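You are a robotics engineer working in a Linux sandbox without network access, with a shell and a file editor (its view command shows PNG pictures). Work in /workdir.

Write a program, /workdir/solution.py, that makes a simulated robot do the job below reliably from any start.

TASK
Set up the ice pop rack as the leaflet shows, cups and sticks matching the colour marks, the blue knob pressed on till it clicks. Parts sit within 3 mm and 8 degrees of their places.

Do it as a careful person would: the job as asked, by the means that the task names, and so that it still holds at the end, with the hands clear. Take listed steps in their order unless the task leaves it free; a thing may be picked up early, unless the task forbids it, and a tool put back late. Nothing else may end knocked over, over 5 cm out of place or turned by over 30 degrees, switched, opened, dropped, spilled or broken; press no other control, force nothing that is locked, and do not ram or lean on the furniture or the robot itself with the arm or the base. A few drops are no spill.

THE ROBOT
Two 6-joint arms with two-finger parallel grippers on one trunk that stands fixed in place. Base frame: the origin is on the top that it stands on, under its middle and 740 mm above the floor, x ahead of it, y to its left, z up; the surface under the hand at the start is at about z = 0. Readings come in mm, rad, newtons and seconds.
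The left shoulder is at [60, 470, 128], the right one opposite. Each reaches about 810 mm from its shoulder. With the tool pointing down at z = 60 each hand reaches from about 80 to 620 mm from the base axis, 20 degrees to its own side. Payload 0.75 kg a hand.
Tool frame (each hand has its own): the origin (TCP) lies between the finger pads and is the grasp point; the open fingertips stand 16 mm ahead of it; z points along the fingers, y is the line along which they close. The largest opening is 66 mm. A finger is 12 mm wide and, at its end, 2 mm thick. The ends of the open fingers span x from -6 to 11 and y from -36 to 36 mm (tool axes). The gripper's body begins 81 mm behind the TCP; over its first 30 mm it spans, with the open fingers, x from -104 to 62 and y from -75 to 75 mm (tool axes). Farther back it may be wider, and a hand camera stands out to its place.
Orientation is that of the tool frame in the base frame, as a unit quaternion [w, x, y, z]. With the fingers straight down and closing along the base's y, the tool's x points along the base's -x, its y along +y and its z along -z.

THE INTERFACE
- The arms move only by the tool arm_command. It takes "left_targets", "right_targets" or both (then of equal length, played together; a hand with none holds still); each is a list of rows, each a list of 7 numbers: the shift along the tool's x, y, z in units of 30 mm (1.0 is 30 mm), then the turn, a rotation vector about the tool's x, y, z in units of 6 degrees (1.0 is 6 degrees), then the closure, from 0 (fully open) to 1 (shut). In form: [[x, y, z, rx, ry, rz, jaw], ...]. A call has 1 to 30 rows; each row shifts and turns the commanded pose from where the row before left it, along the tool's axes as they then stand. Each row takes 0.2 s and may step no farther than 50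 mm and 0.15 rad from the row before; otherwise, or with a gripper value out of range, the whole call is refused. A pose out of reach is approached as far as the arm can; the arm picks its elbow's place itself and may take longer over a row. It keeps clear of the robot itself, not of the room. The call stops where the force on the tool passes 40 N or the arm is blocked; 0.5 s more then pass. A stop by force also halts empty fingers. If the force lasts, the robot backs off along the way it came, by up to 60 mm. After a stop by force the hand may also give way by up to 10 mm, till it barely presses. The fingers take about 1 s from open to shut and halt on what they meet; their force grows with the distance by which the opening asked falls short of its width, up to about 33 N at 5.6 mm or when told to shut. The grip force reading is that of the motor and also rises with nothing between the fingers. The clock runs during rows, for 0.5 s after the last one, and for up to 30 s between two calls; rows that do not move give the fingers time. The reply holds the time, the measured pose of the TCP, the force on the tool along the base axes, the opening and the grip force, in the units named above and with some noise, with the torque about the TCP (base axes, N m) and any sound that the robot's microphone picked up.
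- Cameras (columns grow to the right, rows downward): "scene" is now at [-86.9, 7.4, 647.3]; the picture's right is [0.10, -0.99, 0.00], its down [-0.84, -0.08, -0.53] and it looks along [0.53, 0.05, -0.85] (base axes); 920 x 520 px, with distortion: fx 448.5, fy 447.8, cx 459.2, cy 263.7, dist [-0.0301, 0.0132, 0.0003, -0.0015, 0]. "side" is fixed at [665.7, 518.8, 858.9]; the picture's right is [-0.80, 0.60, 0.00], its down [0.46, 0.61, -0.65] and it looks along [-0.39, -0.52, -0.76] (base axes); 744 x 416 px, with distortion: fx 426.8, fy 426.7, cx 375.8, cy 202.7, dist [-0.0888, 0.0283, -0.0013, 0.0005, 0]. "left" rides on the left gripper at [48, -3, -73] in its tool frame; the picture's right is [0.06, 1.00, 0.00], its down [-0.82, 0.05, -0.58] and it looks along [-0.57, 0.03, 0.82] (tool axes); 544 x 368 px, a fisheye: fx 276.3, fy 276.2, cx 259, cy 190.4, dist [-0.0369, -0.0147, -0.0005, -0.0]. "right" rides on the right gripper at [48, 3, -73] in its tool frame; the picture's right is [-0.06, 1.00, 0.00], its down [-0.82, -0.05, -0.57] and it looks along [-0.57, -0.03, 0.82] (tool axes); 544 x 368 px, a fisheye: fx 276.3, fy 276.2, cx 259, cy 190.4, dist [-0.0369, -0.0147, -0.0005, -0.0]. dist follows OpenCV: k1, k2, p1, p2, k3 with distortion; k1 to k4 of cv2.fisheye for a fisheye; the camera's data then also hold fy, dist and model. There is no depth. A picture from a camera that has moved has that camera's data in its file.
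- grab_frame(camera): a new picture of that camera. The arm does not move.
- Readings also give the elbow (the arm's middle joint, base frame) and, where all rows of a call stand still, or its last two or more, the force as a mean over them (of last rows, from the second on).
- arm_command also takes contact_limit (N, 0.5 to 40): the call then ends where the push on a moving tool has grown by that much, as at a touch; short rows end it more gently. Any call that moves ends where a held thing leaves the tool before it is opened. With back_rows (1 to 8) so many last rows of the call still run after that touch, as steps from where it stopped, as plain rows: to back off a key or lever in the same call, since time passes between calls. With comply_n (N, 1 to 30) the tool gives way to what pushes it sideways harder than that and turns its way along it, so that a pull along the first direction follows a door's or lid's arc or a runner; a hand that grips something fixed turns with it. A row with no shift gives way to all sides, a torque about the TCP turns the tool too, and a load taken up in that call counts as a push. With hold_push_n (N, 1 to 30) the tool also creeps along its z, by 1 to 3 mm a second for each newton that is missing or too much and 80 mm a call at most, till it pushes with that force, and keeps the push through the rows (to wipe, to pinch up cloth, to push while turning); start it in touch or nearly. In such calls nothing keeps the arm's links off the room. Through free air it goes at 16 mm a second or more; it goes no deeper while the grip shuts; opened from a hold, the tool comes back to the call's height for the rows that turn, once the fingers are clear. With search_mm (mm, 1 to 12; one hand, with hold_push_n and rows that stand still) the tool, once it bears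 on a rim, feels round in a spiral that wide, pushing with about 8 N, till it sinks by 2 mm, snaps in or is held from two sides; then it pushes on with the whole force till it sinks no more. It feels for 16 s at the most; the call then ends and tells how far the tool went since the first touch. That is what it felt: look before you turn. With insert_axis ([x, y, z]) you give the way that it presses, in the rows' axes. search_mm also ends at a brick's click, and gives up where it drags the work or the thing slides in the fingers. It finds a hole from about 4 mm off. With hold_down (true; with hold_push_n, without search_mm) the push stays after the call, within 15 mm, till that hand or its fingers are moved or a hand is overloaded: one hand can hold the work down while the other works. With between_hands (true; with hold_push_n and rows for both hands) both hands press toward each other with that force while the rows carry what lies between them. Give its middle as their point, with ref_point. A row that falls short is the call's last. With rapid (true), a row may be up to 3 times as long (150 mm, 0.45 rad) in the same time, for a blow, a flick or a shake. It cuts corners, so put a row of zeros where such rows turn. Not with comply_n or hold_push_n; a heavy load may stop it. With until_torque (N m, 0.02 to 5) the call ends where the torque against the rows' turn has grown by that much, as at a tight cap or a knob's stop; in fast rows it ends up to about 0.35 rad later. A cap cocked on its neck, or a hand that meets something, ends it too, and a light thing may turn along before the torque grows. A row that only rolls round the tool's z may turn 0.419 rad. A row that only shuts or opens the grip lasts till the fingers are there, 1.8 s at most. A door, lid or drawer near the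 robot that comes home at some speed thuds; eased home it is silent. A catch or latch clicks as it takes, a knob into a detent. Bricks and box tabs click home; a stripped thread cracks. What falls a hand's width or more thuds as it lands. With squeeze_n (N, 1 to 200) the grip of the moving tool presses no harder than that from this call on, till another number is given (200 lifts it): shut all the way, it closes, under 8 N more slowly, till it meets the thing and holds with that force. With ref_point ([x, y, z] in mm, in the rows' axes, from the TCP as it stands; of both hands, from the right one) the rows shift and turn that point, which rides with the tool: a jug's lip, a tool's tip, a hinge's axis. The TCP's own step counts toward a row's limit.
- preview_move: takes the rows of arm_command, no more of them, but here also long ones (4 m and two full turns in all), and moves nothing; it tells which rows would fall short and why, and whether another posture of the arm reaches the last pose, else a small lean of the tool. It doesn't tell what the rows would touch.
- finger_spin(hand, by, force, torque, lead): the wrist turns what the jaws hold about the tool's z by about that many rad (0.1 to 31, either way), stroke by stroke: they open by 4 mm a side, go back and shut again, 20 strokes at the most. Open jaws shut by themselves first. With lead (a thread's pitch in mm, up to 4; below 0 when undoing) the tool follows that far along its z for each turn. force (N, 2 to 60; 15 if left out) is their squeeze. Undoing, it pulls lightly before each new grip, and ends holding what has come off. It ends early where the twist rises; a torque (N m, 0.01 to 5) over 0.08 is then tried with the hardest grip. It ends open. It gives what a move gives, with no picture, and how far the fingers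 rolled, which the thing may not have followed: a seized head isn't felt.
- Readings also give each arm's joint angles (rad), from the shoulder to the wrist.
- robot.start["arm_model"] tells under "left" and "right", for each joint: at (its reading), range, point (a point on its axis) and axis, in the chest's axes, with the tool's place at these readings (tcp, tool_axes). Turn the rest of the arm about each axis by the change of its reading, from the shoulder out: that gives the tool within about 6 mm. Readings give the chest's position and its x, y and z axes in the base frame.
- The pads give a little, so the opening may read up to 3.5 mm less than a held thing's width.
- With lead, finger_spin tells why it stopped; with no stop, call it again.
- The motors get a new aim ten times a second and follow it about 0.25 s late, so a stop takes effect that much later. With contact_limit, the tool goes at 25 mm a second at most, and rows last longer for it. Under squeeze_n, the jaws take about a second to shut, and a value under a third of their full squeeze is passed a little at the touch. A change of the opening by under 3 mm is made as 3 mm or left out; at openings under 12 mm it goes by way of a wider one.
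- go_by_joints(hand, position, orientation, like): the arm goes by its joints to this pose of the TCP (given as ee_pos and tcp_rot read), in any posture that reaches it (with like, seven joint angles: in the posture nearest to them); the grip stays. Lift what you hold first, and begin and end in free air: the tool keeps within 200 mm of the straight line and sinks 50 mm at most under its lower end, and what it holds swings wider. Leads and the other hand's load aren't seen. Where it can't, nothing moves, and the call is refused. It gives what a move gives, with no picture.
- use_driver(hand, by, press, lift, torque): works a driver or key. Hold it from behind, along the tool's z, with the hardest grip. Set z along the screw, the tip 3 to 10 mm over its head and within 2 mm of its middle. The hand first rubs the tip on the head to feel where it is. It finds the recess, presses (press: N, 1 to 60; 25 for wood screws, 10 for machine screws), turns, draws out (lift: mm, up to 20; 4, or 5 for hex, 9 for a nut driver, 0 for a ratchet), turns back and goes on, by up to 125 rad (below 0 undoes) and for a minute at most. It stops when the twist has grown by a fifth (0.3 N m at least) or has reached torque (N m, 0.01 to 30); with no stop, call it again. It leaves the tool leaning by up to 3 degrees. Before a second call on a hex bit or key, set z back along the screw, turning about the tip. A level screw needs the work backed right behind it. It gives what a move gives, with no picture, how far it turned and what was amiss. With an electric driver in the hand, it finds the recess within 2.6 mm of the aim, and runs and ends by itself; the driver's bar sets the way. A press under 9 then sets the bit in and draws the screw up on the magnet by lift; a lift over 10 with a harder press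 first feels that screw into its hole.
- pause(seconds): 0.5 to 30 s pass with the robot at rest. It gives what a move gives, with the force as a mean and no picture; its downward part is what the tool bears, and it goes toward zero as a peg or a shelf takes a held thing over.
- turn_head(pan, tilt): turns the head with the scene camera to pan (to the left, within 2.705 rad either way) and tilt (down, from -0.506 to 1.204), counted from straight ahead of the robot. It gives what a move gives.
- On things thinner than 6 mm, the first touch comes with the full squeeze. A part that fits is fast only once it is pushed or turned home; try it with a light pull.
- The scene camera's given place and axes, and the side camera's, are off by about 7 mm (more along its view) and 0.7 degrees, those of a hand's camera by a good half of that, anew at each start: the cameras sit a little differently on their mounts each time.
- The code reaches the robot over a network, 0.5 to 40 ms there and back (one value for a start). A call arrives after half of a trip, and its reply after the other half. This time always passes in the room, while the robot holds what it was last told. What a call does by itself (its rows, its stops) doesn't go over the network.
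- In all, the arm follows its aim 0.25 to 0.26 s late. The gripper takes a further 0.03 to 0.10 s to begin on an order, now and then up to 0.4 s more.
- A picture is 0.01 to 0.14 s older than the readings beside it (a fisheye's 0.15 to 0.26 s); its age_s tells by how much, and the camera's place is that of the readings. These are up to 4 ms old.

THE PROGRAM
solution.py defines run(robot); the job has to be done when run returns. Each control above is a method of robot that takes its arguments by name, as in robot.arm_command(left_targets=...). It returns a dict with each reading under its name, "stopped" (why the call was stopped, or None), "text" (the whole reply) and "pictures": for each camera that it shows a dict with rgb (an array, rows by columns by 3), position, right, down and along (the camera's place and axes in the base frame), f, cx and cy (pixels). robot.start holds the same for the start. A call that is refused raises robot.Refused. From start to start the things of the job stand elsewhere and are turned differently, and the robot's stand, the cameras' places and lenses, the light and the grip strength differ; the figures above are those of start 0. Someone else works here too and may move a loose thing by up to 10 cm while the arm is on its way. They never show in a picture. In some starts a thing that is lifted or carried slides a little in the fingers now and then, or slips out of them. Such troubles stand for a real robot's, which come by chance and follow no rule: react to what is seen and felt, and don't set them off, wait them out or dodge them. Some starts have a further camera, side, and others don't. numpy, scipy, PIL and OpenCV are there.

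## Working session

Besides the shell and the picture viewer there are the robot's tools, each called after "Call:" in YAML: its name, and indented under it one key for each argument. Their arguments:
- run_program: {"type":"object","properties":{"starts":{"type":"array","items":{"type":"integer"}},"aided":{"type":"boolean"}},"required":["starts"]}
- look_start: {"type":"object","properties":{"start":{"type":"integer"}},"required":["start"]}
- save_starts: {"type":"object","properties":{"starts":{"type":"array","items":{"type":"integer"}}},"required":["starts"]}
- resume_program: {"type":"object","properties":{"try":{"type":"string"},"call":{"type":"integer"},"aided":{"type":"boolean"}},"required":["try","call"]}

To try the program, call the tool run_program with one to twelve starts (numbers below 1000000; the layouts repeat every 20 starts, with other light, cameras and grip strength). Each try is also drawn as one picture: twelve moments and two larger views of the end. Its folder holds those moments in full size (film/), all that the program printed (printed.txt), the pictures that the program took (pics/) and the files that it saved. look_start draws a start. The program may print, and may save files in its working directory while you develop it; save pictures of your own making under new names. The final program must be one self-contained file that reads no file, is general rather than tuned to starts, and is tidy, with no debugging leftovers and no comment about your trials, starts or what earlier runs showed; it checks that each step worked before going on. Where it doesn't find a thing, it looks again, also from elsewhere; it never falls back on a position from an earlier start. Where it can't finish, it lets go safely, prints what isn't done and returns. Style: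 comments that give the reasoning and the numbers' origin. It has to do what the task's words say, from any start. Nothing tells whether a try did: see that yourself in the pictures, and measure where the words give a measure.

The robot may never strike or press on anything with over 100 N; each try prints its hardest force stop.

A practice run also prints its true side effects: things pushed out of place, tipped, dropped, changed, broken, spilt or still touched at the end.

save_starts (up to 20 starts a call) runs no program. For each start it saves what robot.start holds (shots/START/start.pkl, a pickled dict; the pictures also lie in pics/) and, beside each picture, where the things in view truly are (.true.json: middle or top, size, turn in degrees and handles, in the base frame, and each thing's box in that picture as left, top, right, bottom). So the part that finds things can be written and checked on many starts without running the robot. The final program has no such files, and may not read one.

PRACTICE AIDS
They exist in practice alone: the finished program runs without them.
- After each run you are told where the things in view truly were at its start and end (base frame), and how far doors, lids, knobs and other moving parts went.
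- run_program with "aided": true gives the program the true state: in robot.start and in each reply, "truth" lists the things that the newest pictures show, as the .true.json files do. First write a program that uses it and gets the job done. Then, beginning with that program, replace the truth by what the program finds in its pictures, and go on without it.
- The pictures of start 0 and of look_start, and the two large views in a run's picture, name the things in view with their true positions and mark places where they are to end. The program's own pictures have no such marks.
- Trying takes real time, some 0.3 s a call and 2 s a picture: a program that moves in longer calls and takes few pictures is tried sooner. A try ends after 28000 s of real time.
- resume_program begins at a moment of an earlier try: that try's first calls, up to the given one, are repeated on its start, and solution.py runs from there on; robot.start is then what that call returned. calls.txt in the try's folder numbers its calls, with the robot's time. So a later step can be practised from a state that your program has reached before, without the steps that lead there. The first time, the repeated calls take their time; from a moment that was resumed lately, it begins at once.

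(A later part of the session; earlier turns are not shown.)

View /tmp/a.png

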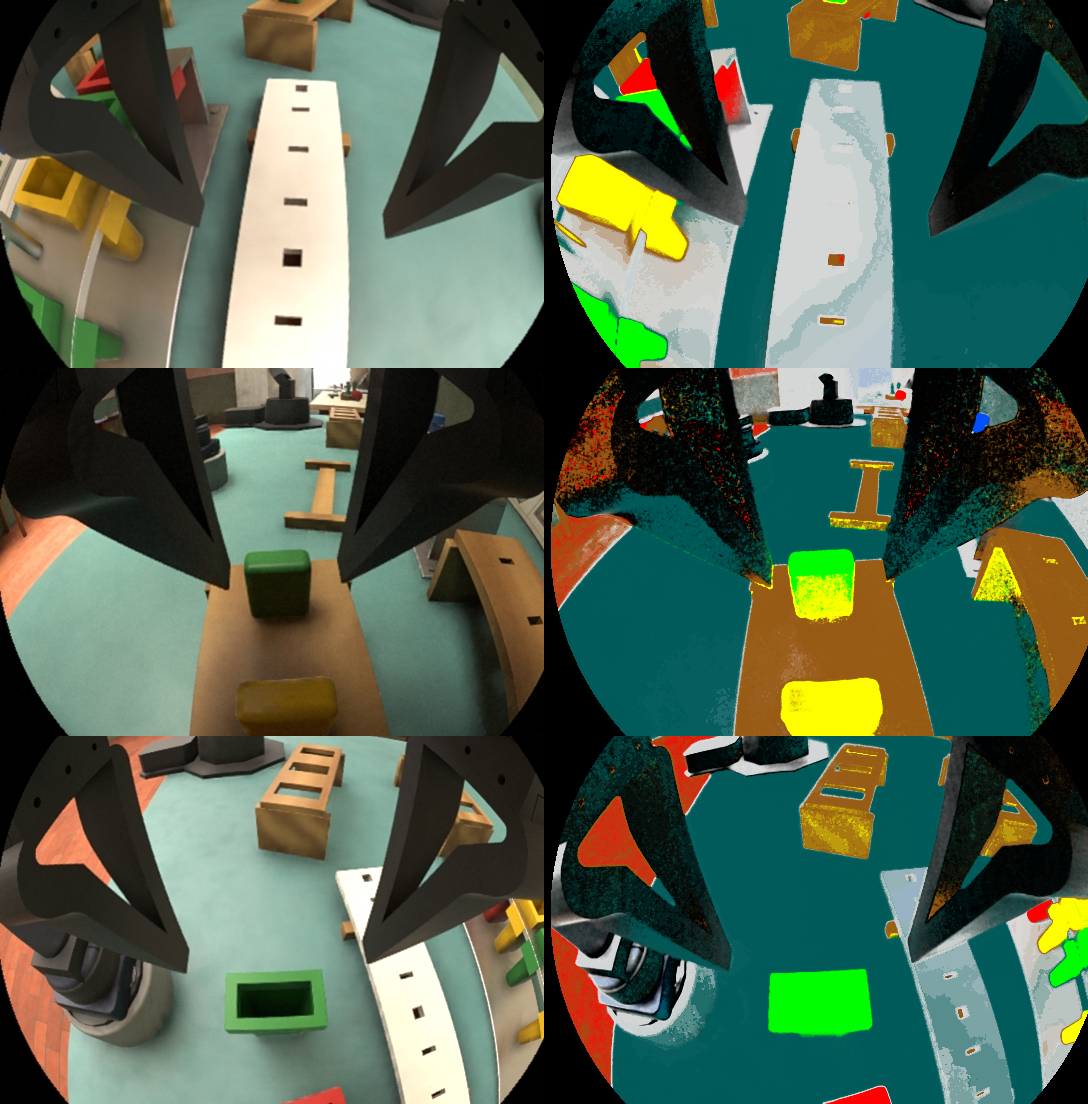

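```bash
cd /workdir; wc -l src/*; ls runs | tail -20; df -h /workdir | tail -1
```

```text
    13 src/00_head.py
    78 src/10_geometry.py
   124 src/20_shapes.py
    98 src/25_parts.py
   111 src/27_body.py
   145 src/30_view.py
   181 src/40_fit.py
   287 src/50_world.py
   217 src/60_arm.py
   266 src/70_plan.py
   551 src/80_job.py
  2071 total
016_start38
017_start21
018_start15
018_start17
018_start4
018_start8
019_start40
019_start41
019_start42
019_start43
019_start44
019_start45
019_start47
019_start51
019_start54
019_start56
019_start58
019_start59
020_start40
021_start40
/dev/vda        252G  3.7G   78G   5% /
```

```bash
cd /workdir; cat src/00_head* src/10_geometry* src/20_shapes* src/25_parts*
```

```text
"""Set up the ice pop rack."""
import collections
import contextlib
import functools
import itertools

import cv2
import numpy as np
from numpy.linalg import norm
from scipy.optimize import least_squares
from scipy.spatial import ConvexHull
from scipy.spatial.transform import Rotation

# ---------------------------------------------------------------- geometry
# Poses are 4 x 4 matrices, lengths mm, angles rad.

DEG = np.pi / 180
UP = np.array([0.0, 0.0, 1.0])


def rot_x(a):
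    c, s = np.cos(a), np.sin(a)
    return np.array([[1, 0, 0], [0, c, -s], [0, s, c]])


def rot_y(a):
    c, s = np.cos(a), np.sin(a)
    return np.array([[c, 0, s], [0, 1, 0], [-s, 0, c]])


def rot_z(a):
    c, s = np.cos(a), np.sin(a)
    return np.array([[c, -s, 0], [s, c, 0], [0, 0, 1]])


def pose(p=(0, 0, 0), R=None):
    T = np.eye(4)
    T[:3, 3] = p
    if R is not None:
        T[:3, :3] = R
    return T


def inv(T):
    return pose(-T[:3, :3].T @ T[:3, 3], T[:3, :3].T)


def apply(T, points):
    return np.asarray(points, float) @ T[:3, :3].T + T[:3, 3]


def shifted(T, by):
    return pose(T[:3, 3] + by, T[:3, :3])


def nudge(d):
    """The pose of a shift d[:3] with a rotation vector d[3:]."""
    return pose(d[:3], cv2.Rodrigues(np.array(d[3:6], float))[0])


def as_nudge(T):
    return np.r_[T[:3, 3], Rotation.from_matrix(T[:3, :3]).as_rotvec()]


def gap(A, B):
    """Distance and angle between two poses."""
    d = as_nudge(inv(A) @ B)
    return norm(d[:3]), norm(d[3:])


def between(A, B, share):
    return A @ nudge(share * as_nudge(inv(A) @ B))


def unit(v):
    v = np.asarray(v, float)
    return v / np.maximum(norm(v, axis=-1, keepdims=True), 1e-12)


def wrap(a, period=2 * np.pi):
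    return (a + period / 2) % period - period / 2


def heading(v):
    return np.arctan2(v[1], v[0])


def tilt(T):
    return np.arccos(np.clip(T[2, 2], -1, 1))


# ---------------------------------------------------------------- shapes

def box(x0, x1, y0, y1, z0, z1):
    return np.array(list(itertools.product((x0, x1), (y0, y1), (z0, z1))), float)


def taper(*levels):
    """Corners of stacked centred rectangles, each given as (z, size along x, size along y)."""
    return np.array([[i * a / 2, j * b / 2, z] for z, a, b in levels for i in (-1, 1) for j in (-1, 1)], float)


def turned(*levels, at=(0, 0), sides=32):
    """Corners of a turned body, each level given as (z, radius)."""
    a = np.arange(sides) * 2 * np.pi / sides
    return np.vstack([np.c_[at[0] + r * np.cos(a), at[1] + r * np.sin(a), np.full(sides, z)] for z, r in levels])


def rounded(corners, radius):
    """Corners of the convex body that reaches `radius` beyond the given one on all sides."""
    ball = turned(*[(radius * np.sin(a), radius * np.cos(a)) for a in np.arange(-90, 91, 30) * DEG], sides=12)
    points = (corners[:, None] + ball).reshape(-1, 3).round(6)
    return points[ConvexHull(points).vertices]


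def pierced_plate(width, length, z0, z1, holes):
    """Boxes that make up a plate with a row of holes, each given as (y, size along x, size along y)."""
    boxes, y0 = [], -length / 2
    for y, a, b in sorted(holes):
        boxes += [box(-width / 2, width / 2, y0, y - b / 2, z0, z1),
                  box(-width / 2, -a / 2, y - b / 2, y + b / 2, z0, z1),
                  box(a / 2, width / 2, y - b / 2, y + b / 2, z0, z1)]
        y0 = y + b / 2
    return boxes + [box(-width / 2, width / 2, y0, length / 2, z0, z1)]


class Shape:
    """A union of convex pieces, with points along its edges to be matched with pictures."""

    def __init__(self, pieces, spacing=4.0):
        self.pieces = pieces
        self.corners = np.vstack(pieces)
        hulls = [ConvexHull(p) for p in pieces]
        planes = [np.unique(h.equations.round(5), axis=0) for h in hulls]
        self.planes = np.vstack(planes)
        self.first = np.cumsum([0] + [len(p) for p in planes[:-1]])
        self.middle = (self.corners.min(0) + self.corners.max(0)) / 2
        self.half = self.corners.max(0) - self.middle
        self.radius = norm(self.corners - self.middle, axis=1).max()
        rows = []
        for k, hull in enumerate(hulls):
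            for f, neighbours in enumerate(hull.neighbors):
                for opposite, g in enumerate(neighbours):
                    n1, n2 = hull.equations[f, :3], hull.equations[g, :3]
                    if f < g and n1 @ n2 < 0.9999:
                        a, b = hull.points[np.delete(hull.simplices[f], opposite)]
                        count = max(1, round(norm(b - a) / spacing))
                        rows += [np.r_[a + (b - a) * (i + 0.5) / count, (b - a) / count, n1, n2, k]
                                 for i in range(count)]
        rows = np.array(rows)
        # An edge that touches another piece is only a seam of the model.
        others = self.piece_distances(rows[:, :3])
        others[np.arange(len(rows)), rows[:, 12].astype(int)] = np.inf
        self.piece_probes = [np.vstack([p, rows[rows[:, 12] == k][::3, :3]]) for k, p in enumerate(pieces)]
        self.rows = rows
        self.keep(others.min(1) > 0.02)
        self.probes = np.vstack([self.corners, self.points])

    def keep(self, chosen):
        self.rows = self.rows[chosen]
        self.points, self.steps, self.face1, self.face2 = (self.rows[:, i:i + 3] for i in (0, 3, 6, 9))
        self.sharp = (self.face1 * self.face2).sum(1) < 0.5
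        self.outward = self.face1 + self.face2

    def piece_distances(self, points):
        return np.maximum.reduceat(points @ self.planes[:, :3].T + self.planes[:, 3], self.first, axis=1)

    def distance(self, points):
        """A lower bound of each point's distance from the shape; negative inside."""
        return self.piece_distances(points).min(1)

    def ray_entry(self, eye, rays):
        """For each ray and piece, the multiple of the ray at which it enters; inf for a miss."""
        slope = rays @ self.planes[:, :3].T
        slope[np.abs(slope) < 1e-9] = 1e-9
        t = -(self.planes[:, :3] @ eye + self.planes[:, 3]) / slope
        enter = np.maximum.reduceat(np.where(slope < 0, t, 0), self.first, axis=1)
        leave = np.minimum.reduceat(np.where(slope > 0, t, np.inf), self.first, axis=1)
        return np.where(enter < leave, enter, np.inf)

    def hides(self, eye, points):
        rays = points - eye
        return self.ray_entry(eye, rays).min(1) < 1 - 0.6 / norm(rays, axis=1)

    def edges_seen_from(self, eye):
        """Indices of the edge points that show from there, and which of them lie on an outline."""
        front1 = ((eye - self.points) * self.face1).sum(1) > 0
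        front2 = ((eye - self.points) * self.face2).sum(1) > 0
        outline = front1 != front2
        index = np.flatnonzero(outline | (self.sharp & front1))
        index = index[~self.hides(eye, self.points[index] + 0.05 * self.outward[index])]
        return index, outline[index]


def lowest(bodies):
    return min(apply(T, shape.corners)[:, 2].min() for shape, T in bodies)


def clearance(bodies, others, enough=30.0):
    """The least distance between two lists of (shape, pose), up to `enough`; negative where they overlap.
    Convex pieces can only meet where an edge of one meets the other, so points along the edges tell."""
    least = enough
    middles = np.array([B[:3, :3] @ b.middle + B[:3, 3] for b, B in others]).reshape(-1, 3)
    radii = np.array([b.radius for b, _ in others])
    for a, A in bodies:
        for k in np.flatnonzero(norm(middles - apply(A, a.middle), axis=1) < radii + a.radius + least):
            b, B = others[k]
            for one, two, T in ((a, b, inv(B) @ A), (b, a, inv(A) @ B)):
                points = apply(T, one.probes)
                points = points[(np.abs(points - two.middle) < two.half + max(least, 0)).all(1)]
                if len(points):
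                    least = min(least, two.distance(points).min())
    return least


# ---------------------------------------------------------------- the things of the job
# All sizes were measured in close pictures. A thing's frame lies in the middle of its top, with z up,
# x across the rack (away from the robot) and y along it.

SLOTS = (108, 70, 32, -32, -70, -108)   # y of the rack's and the guide's slots, from the robot's left
DECK = 74.0                             # height of the rack's deck


class Kind:
    """A kind of thing. `shape` has the edges that pictures show, `hull` is the plainer body used for outlines
    and clearances. `lies` lists the ways it can come to rest as (turn from upright, how unlikely that is);
    `spins` is the number of turns about z that leave it the same."""

    def __init__(self, name, pieces, hull=None, lies=((np.eye(3), 0),), spins=2, spacing=3.0):
        self.name, self.lies, self.spins = name, lies, spins
        self.shape = Shape(pieces, spacing)
        self.hull = Shape(hull or pieces, 2 * spacing)

    def alike(self, T):
        """All the poses in which the thing looks as it does in T."""
        return [T @ pose(R=rot_z(2 * np.pi * i / self.spins)) for i in range(self.spins)]

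    def nearest(self, T, other):
        """T spun about its own z so as to match the other pose best."""
        turn = heading(T[:3, :3].T @ other[:3, 0])
        return T @ pose(R=rot_z(turn if self.spins > 2 else turn - wrap(turn, 2 * np.pi / self.spins)))

    def resting(self, R, xy, level=0.0):
        """The pose turned by R with the middle over xy and the lowest point on that level."""
        T = pose(R=R)
        return shifted(T, np.r_[xy - apply(T, self.hull.middle)[:2], level - apply(T, self.hull.corners)[:, 2].min()])


def rack_pieces(sides):
    return (pierced_plate(68.2, 291.6, -4.2, 0, [(y, 45.9, 26) for y in SLOTS])
            + [box(-44.2, 44.2, -169.1, 169.1, -DECK, 3 - DECK)]
            + [box(-33.4, 33.4, s * 142, s * 145.8, 3 - DECK, -4.2) for s in (-1, 1)]
            + [turned((0, 4), (top - 5, 4), (top, 2.2), at=(0, y), sides=sides)
               for y, top in ((0, 32), (134, 27.6), (-134, 27.6))]
            + [box(-34.7, -34.1, y - 14, y + 14, -14.2, 0) for y in SLOTS])


def rest_pieces(length, height, holes):
    return (pierced_plate(64.5, length, -6, 0, holes)
            + [box(-37.5, 37.5, s * length / 2, s * (length / 2 - 10), -height, -6) for s in (-1, 1)])


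CUP_BODY = taper((-12, 43, 23.5), (-74, 37, 17))
STICK_BLADE = taper((-28, 10.8, 3.3), (-79, 10.8, 3.3), (-84, 4.7, 1.5))
KNOB_CAP = turned((0, 10.8), (-0.6, 12.3), (-2.2, 13), (-9.2, 13), (-10.8, 12.3), (-11.4, 10.8), sides=24)
# A lying cup rests on its flange and foot at 83 degrees, a lying knob on its cap and stem at 72, or on its cap's rim.
CUP = Kind("cup", pierced_plate(52, 32, -12, 0, [(0, 39.5, 19)]) + [CUP_BODY],
           [box(-26, 26, -16, 16, -12, 0), CUP_BODY],
           [(np.eye(3), 0), (rot_x(83 * DEG), 1), (rot_y(83 * DEG), 1), (rot_x(np.pi), 2),
            (rot_x(25 * DEG), 2), (rot_y(25 * DEG), 2)], spacing=2.0)
STICK = Kind("stick", [rounded(box(-8.8, 8.8, -2.8, 2.8, -24.8, -3.2), 3.2), STICK_BLADE],
             [box(-12, 12, -6, 6, -28, 0), STICK_BLADE],
             [(rot_x(90 * DEG), 1), (rot_y(90 * DEG), 1.5), (rot_x(60 * DEG), 2.5), (rot_x(115 * DEG), 2.5)],
             spacing=1.5)
KNOB = Kind("knob", [KNOB_CAP, turned((-11.4, 8.4), (-26, 8.4), sides=24)],
            [turned((0, 13), (-11.4, 13), sides=12), turned((-11.4, 8.4), (-26, 8.4), sides=12)],
            [(np.eye(3), 0), (rot_x(72 * DEG), 1), (rot_x(90 * DEG), 1.4), (rot_x(np.pi), 1)], spins=16, spacing=1.5)
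GUIDE = Kind("guide", pierced_plate(56, 292, -8, 0, [(y, 12.3, 4.4) for y in SLOTS] + [(y, 9, 9) for y in (-134, 0, 134)]),
             [box(-28, 28, -146, 146, -8, 0)])
# On the rack the guide's sides can't be told from the deck's, white on white, so it is known by the rims of its holes.
GUIDE_HOLES = Shape(GUIDE.shape.pieces, 1.5)
GUIDE_HOLES.keep((np.abs(GUIDE_HOLES.points[:, 0]) < 10) & (GUIDE_HOLES.points[:, 2] > -0.1))
GUIDE_HOLES.outward[:, 2] = 0
RACK = Kind("rack", rack_pieces(32), rack_pieces(8), spins=1)
MARK = Kind("mark", [box(-35, -34.1, -14, 14, -14.2, 0)])
CUP_REST = Kind("cup rest", rest_pieces(188, 66, [(y, 47, 27) for y in (-62, 0, 62)]))
STICK_REST = Kind("stick rest", rest_pieces(168, 62, [(y, 12.3, 4.4) for y in (-52, 0, 52)]), rest_pieces(168, 62, []))
BATTENS = Kind("battens", [box(-12, 12, -83, 83, -14, 0)] + [box(-36, 36, s * 83, s * 95, -14, 0) for s in (-1, 1)])
# The leaflet is an A3 board that leans back by 30 degrees on a prop; its frame lies in the middle of its foot.
BOARD = [(x + d, y, z) for x, z in ((0, 0), (148, 257)) for y in (-210, 210) for d in (0, 0.5)]
LEAFLET = Kind("leaflet", [np.array(BOARD)], [np.array(BOARD + [(200, -210, 0), (200, 210, 0)])], spins=1, spacing=8.0)

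# The places that take a part upright: {holder: [(part, y, height of the part's top over the holder's)]}.
SOCKETS = {RACK: [(CUP, y, 12) for y in SLOTS] + [(GUIDE, 0, 20)],
           GUIDE: [(STICK, y, 28) for y in SLOTS] + [(KNOB, 0, 26)],
           CUP_REST: [(CUP, y, 12) for y in (-62, 0, 62)],
           STICK_REST: [(STICK, y, 28) for y in (-52, 0, 52)]}
# A stick can also jam partway into a slot, aslant. These are such poses, turned about the slot's middle, in the seat's frame.
JAMMED = [pose((0, 0, -32), rot_y(across * DEG) @ rot_x(along * DEG)) @ pose((0, 0, 32 + out))
          for out, leans in ((18, (-9, 9)), (32, (-9, 9)), (45, (-25, -12, 12, 25))) for across in leans for along in (-8, 8)]
# How a part goes in: from what height over its seat; how well it is lined up first, along and about the base axes;
# the play at its foot across and along the rack; the height that it is lowered to; and the height under which nothing
# can hold it up but the fingers. A part that is pressed on its seat may jump in the fingers, so it is let go just over it.
Entry = collections.namedtuple("Entry", "height tolerance play end enough")
ENTRIES = {CUP: Entry(62, (1.2, 1.2, 3, 0.02, 0.02, 0.02), (4.4, 4.5), 2, 7),
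           GUIDE: Entry(20, (0.7, 0.7, 2, 0.012, 0.03, 0.005), (2.3, 2.3), 1.5, 4.5),
           KNOB: Entry(12, (0.7, 0.7, 2, 0.03, 0.03, 0.2), (2.1, 2.1), 6, 10),
           STICK: Entry(56, (1, 0.4, 3, 0.03, 0.03, 0.03), (3.8, 1.4), 3, 8)}
# Leans of the hand in degrees, and what they cost there. From straight behind a part the hand camera sees neither
# a stick's tip nor a knob's stem, and a knob pressed from far aside tips over.
LEAN_COSTS = {STICK: ((-20, -10, 10, 35, 45), (6, 2, 0, 0, 4)), KNOB: ((-30, -10, 0, 25, 40), (9, 0.5, 0, 0, 7))}
```

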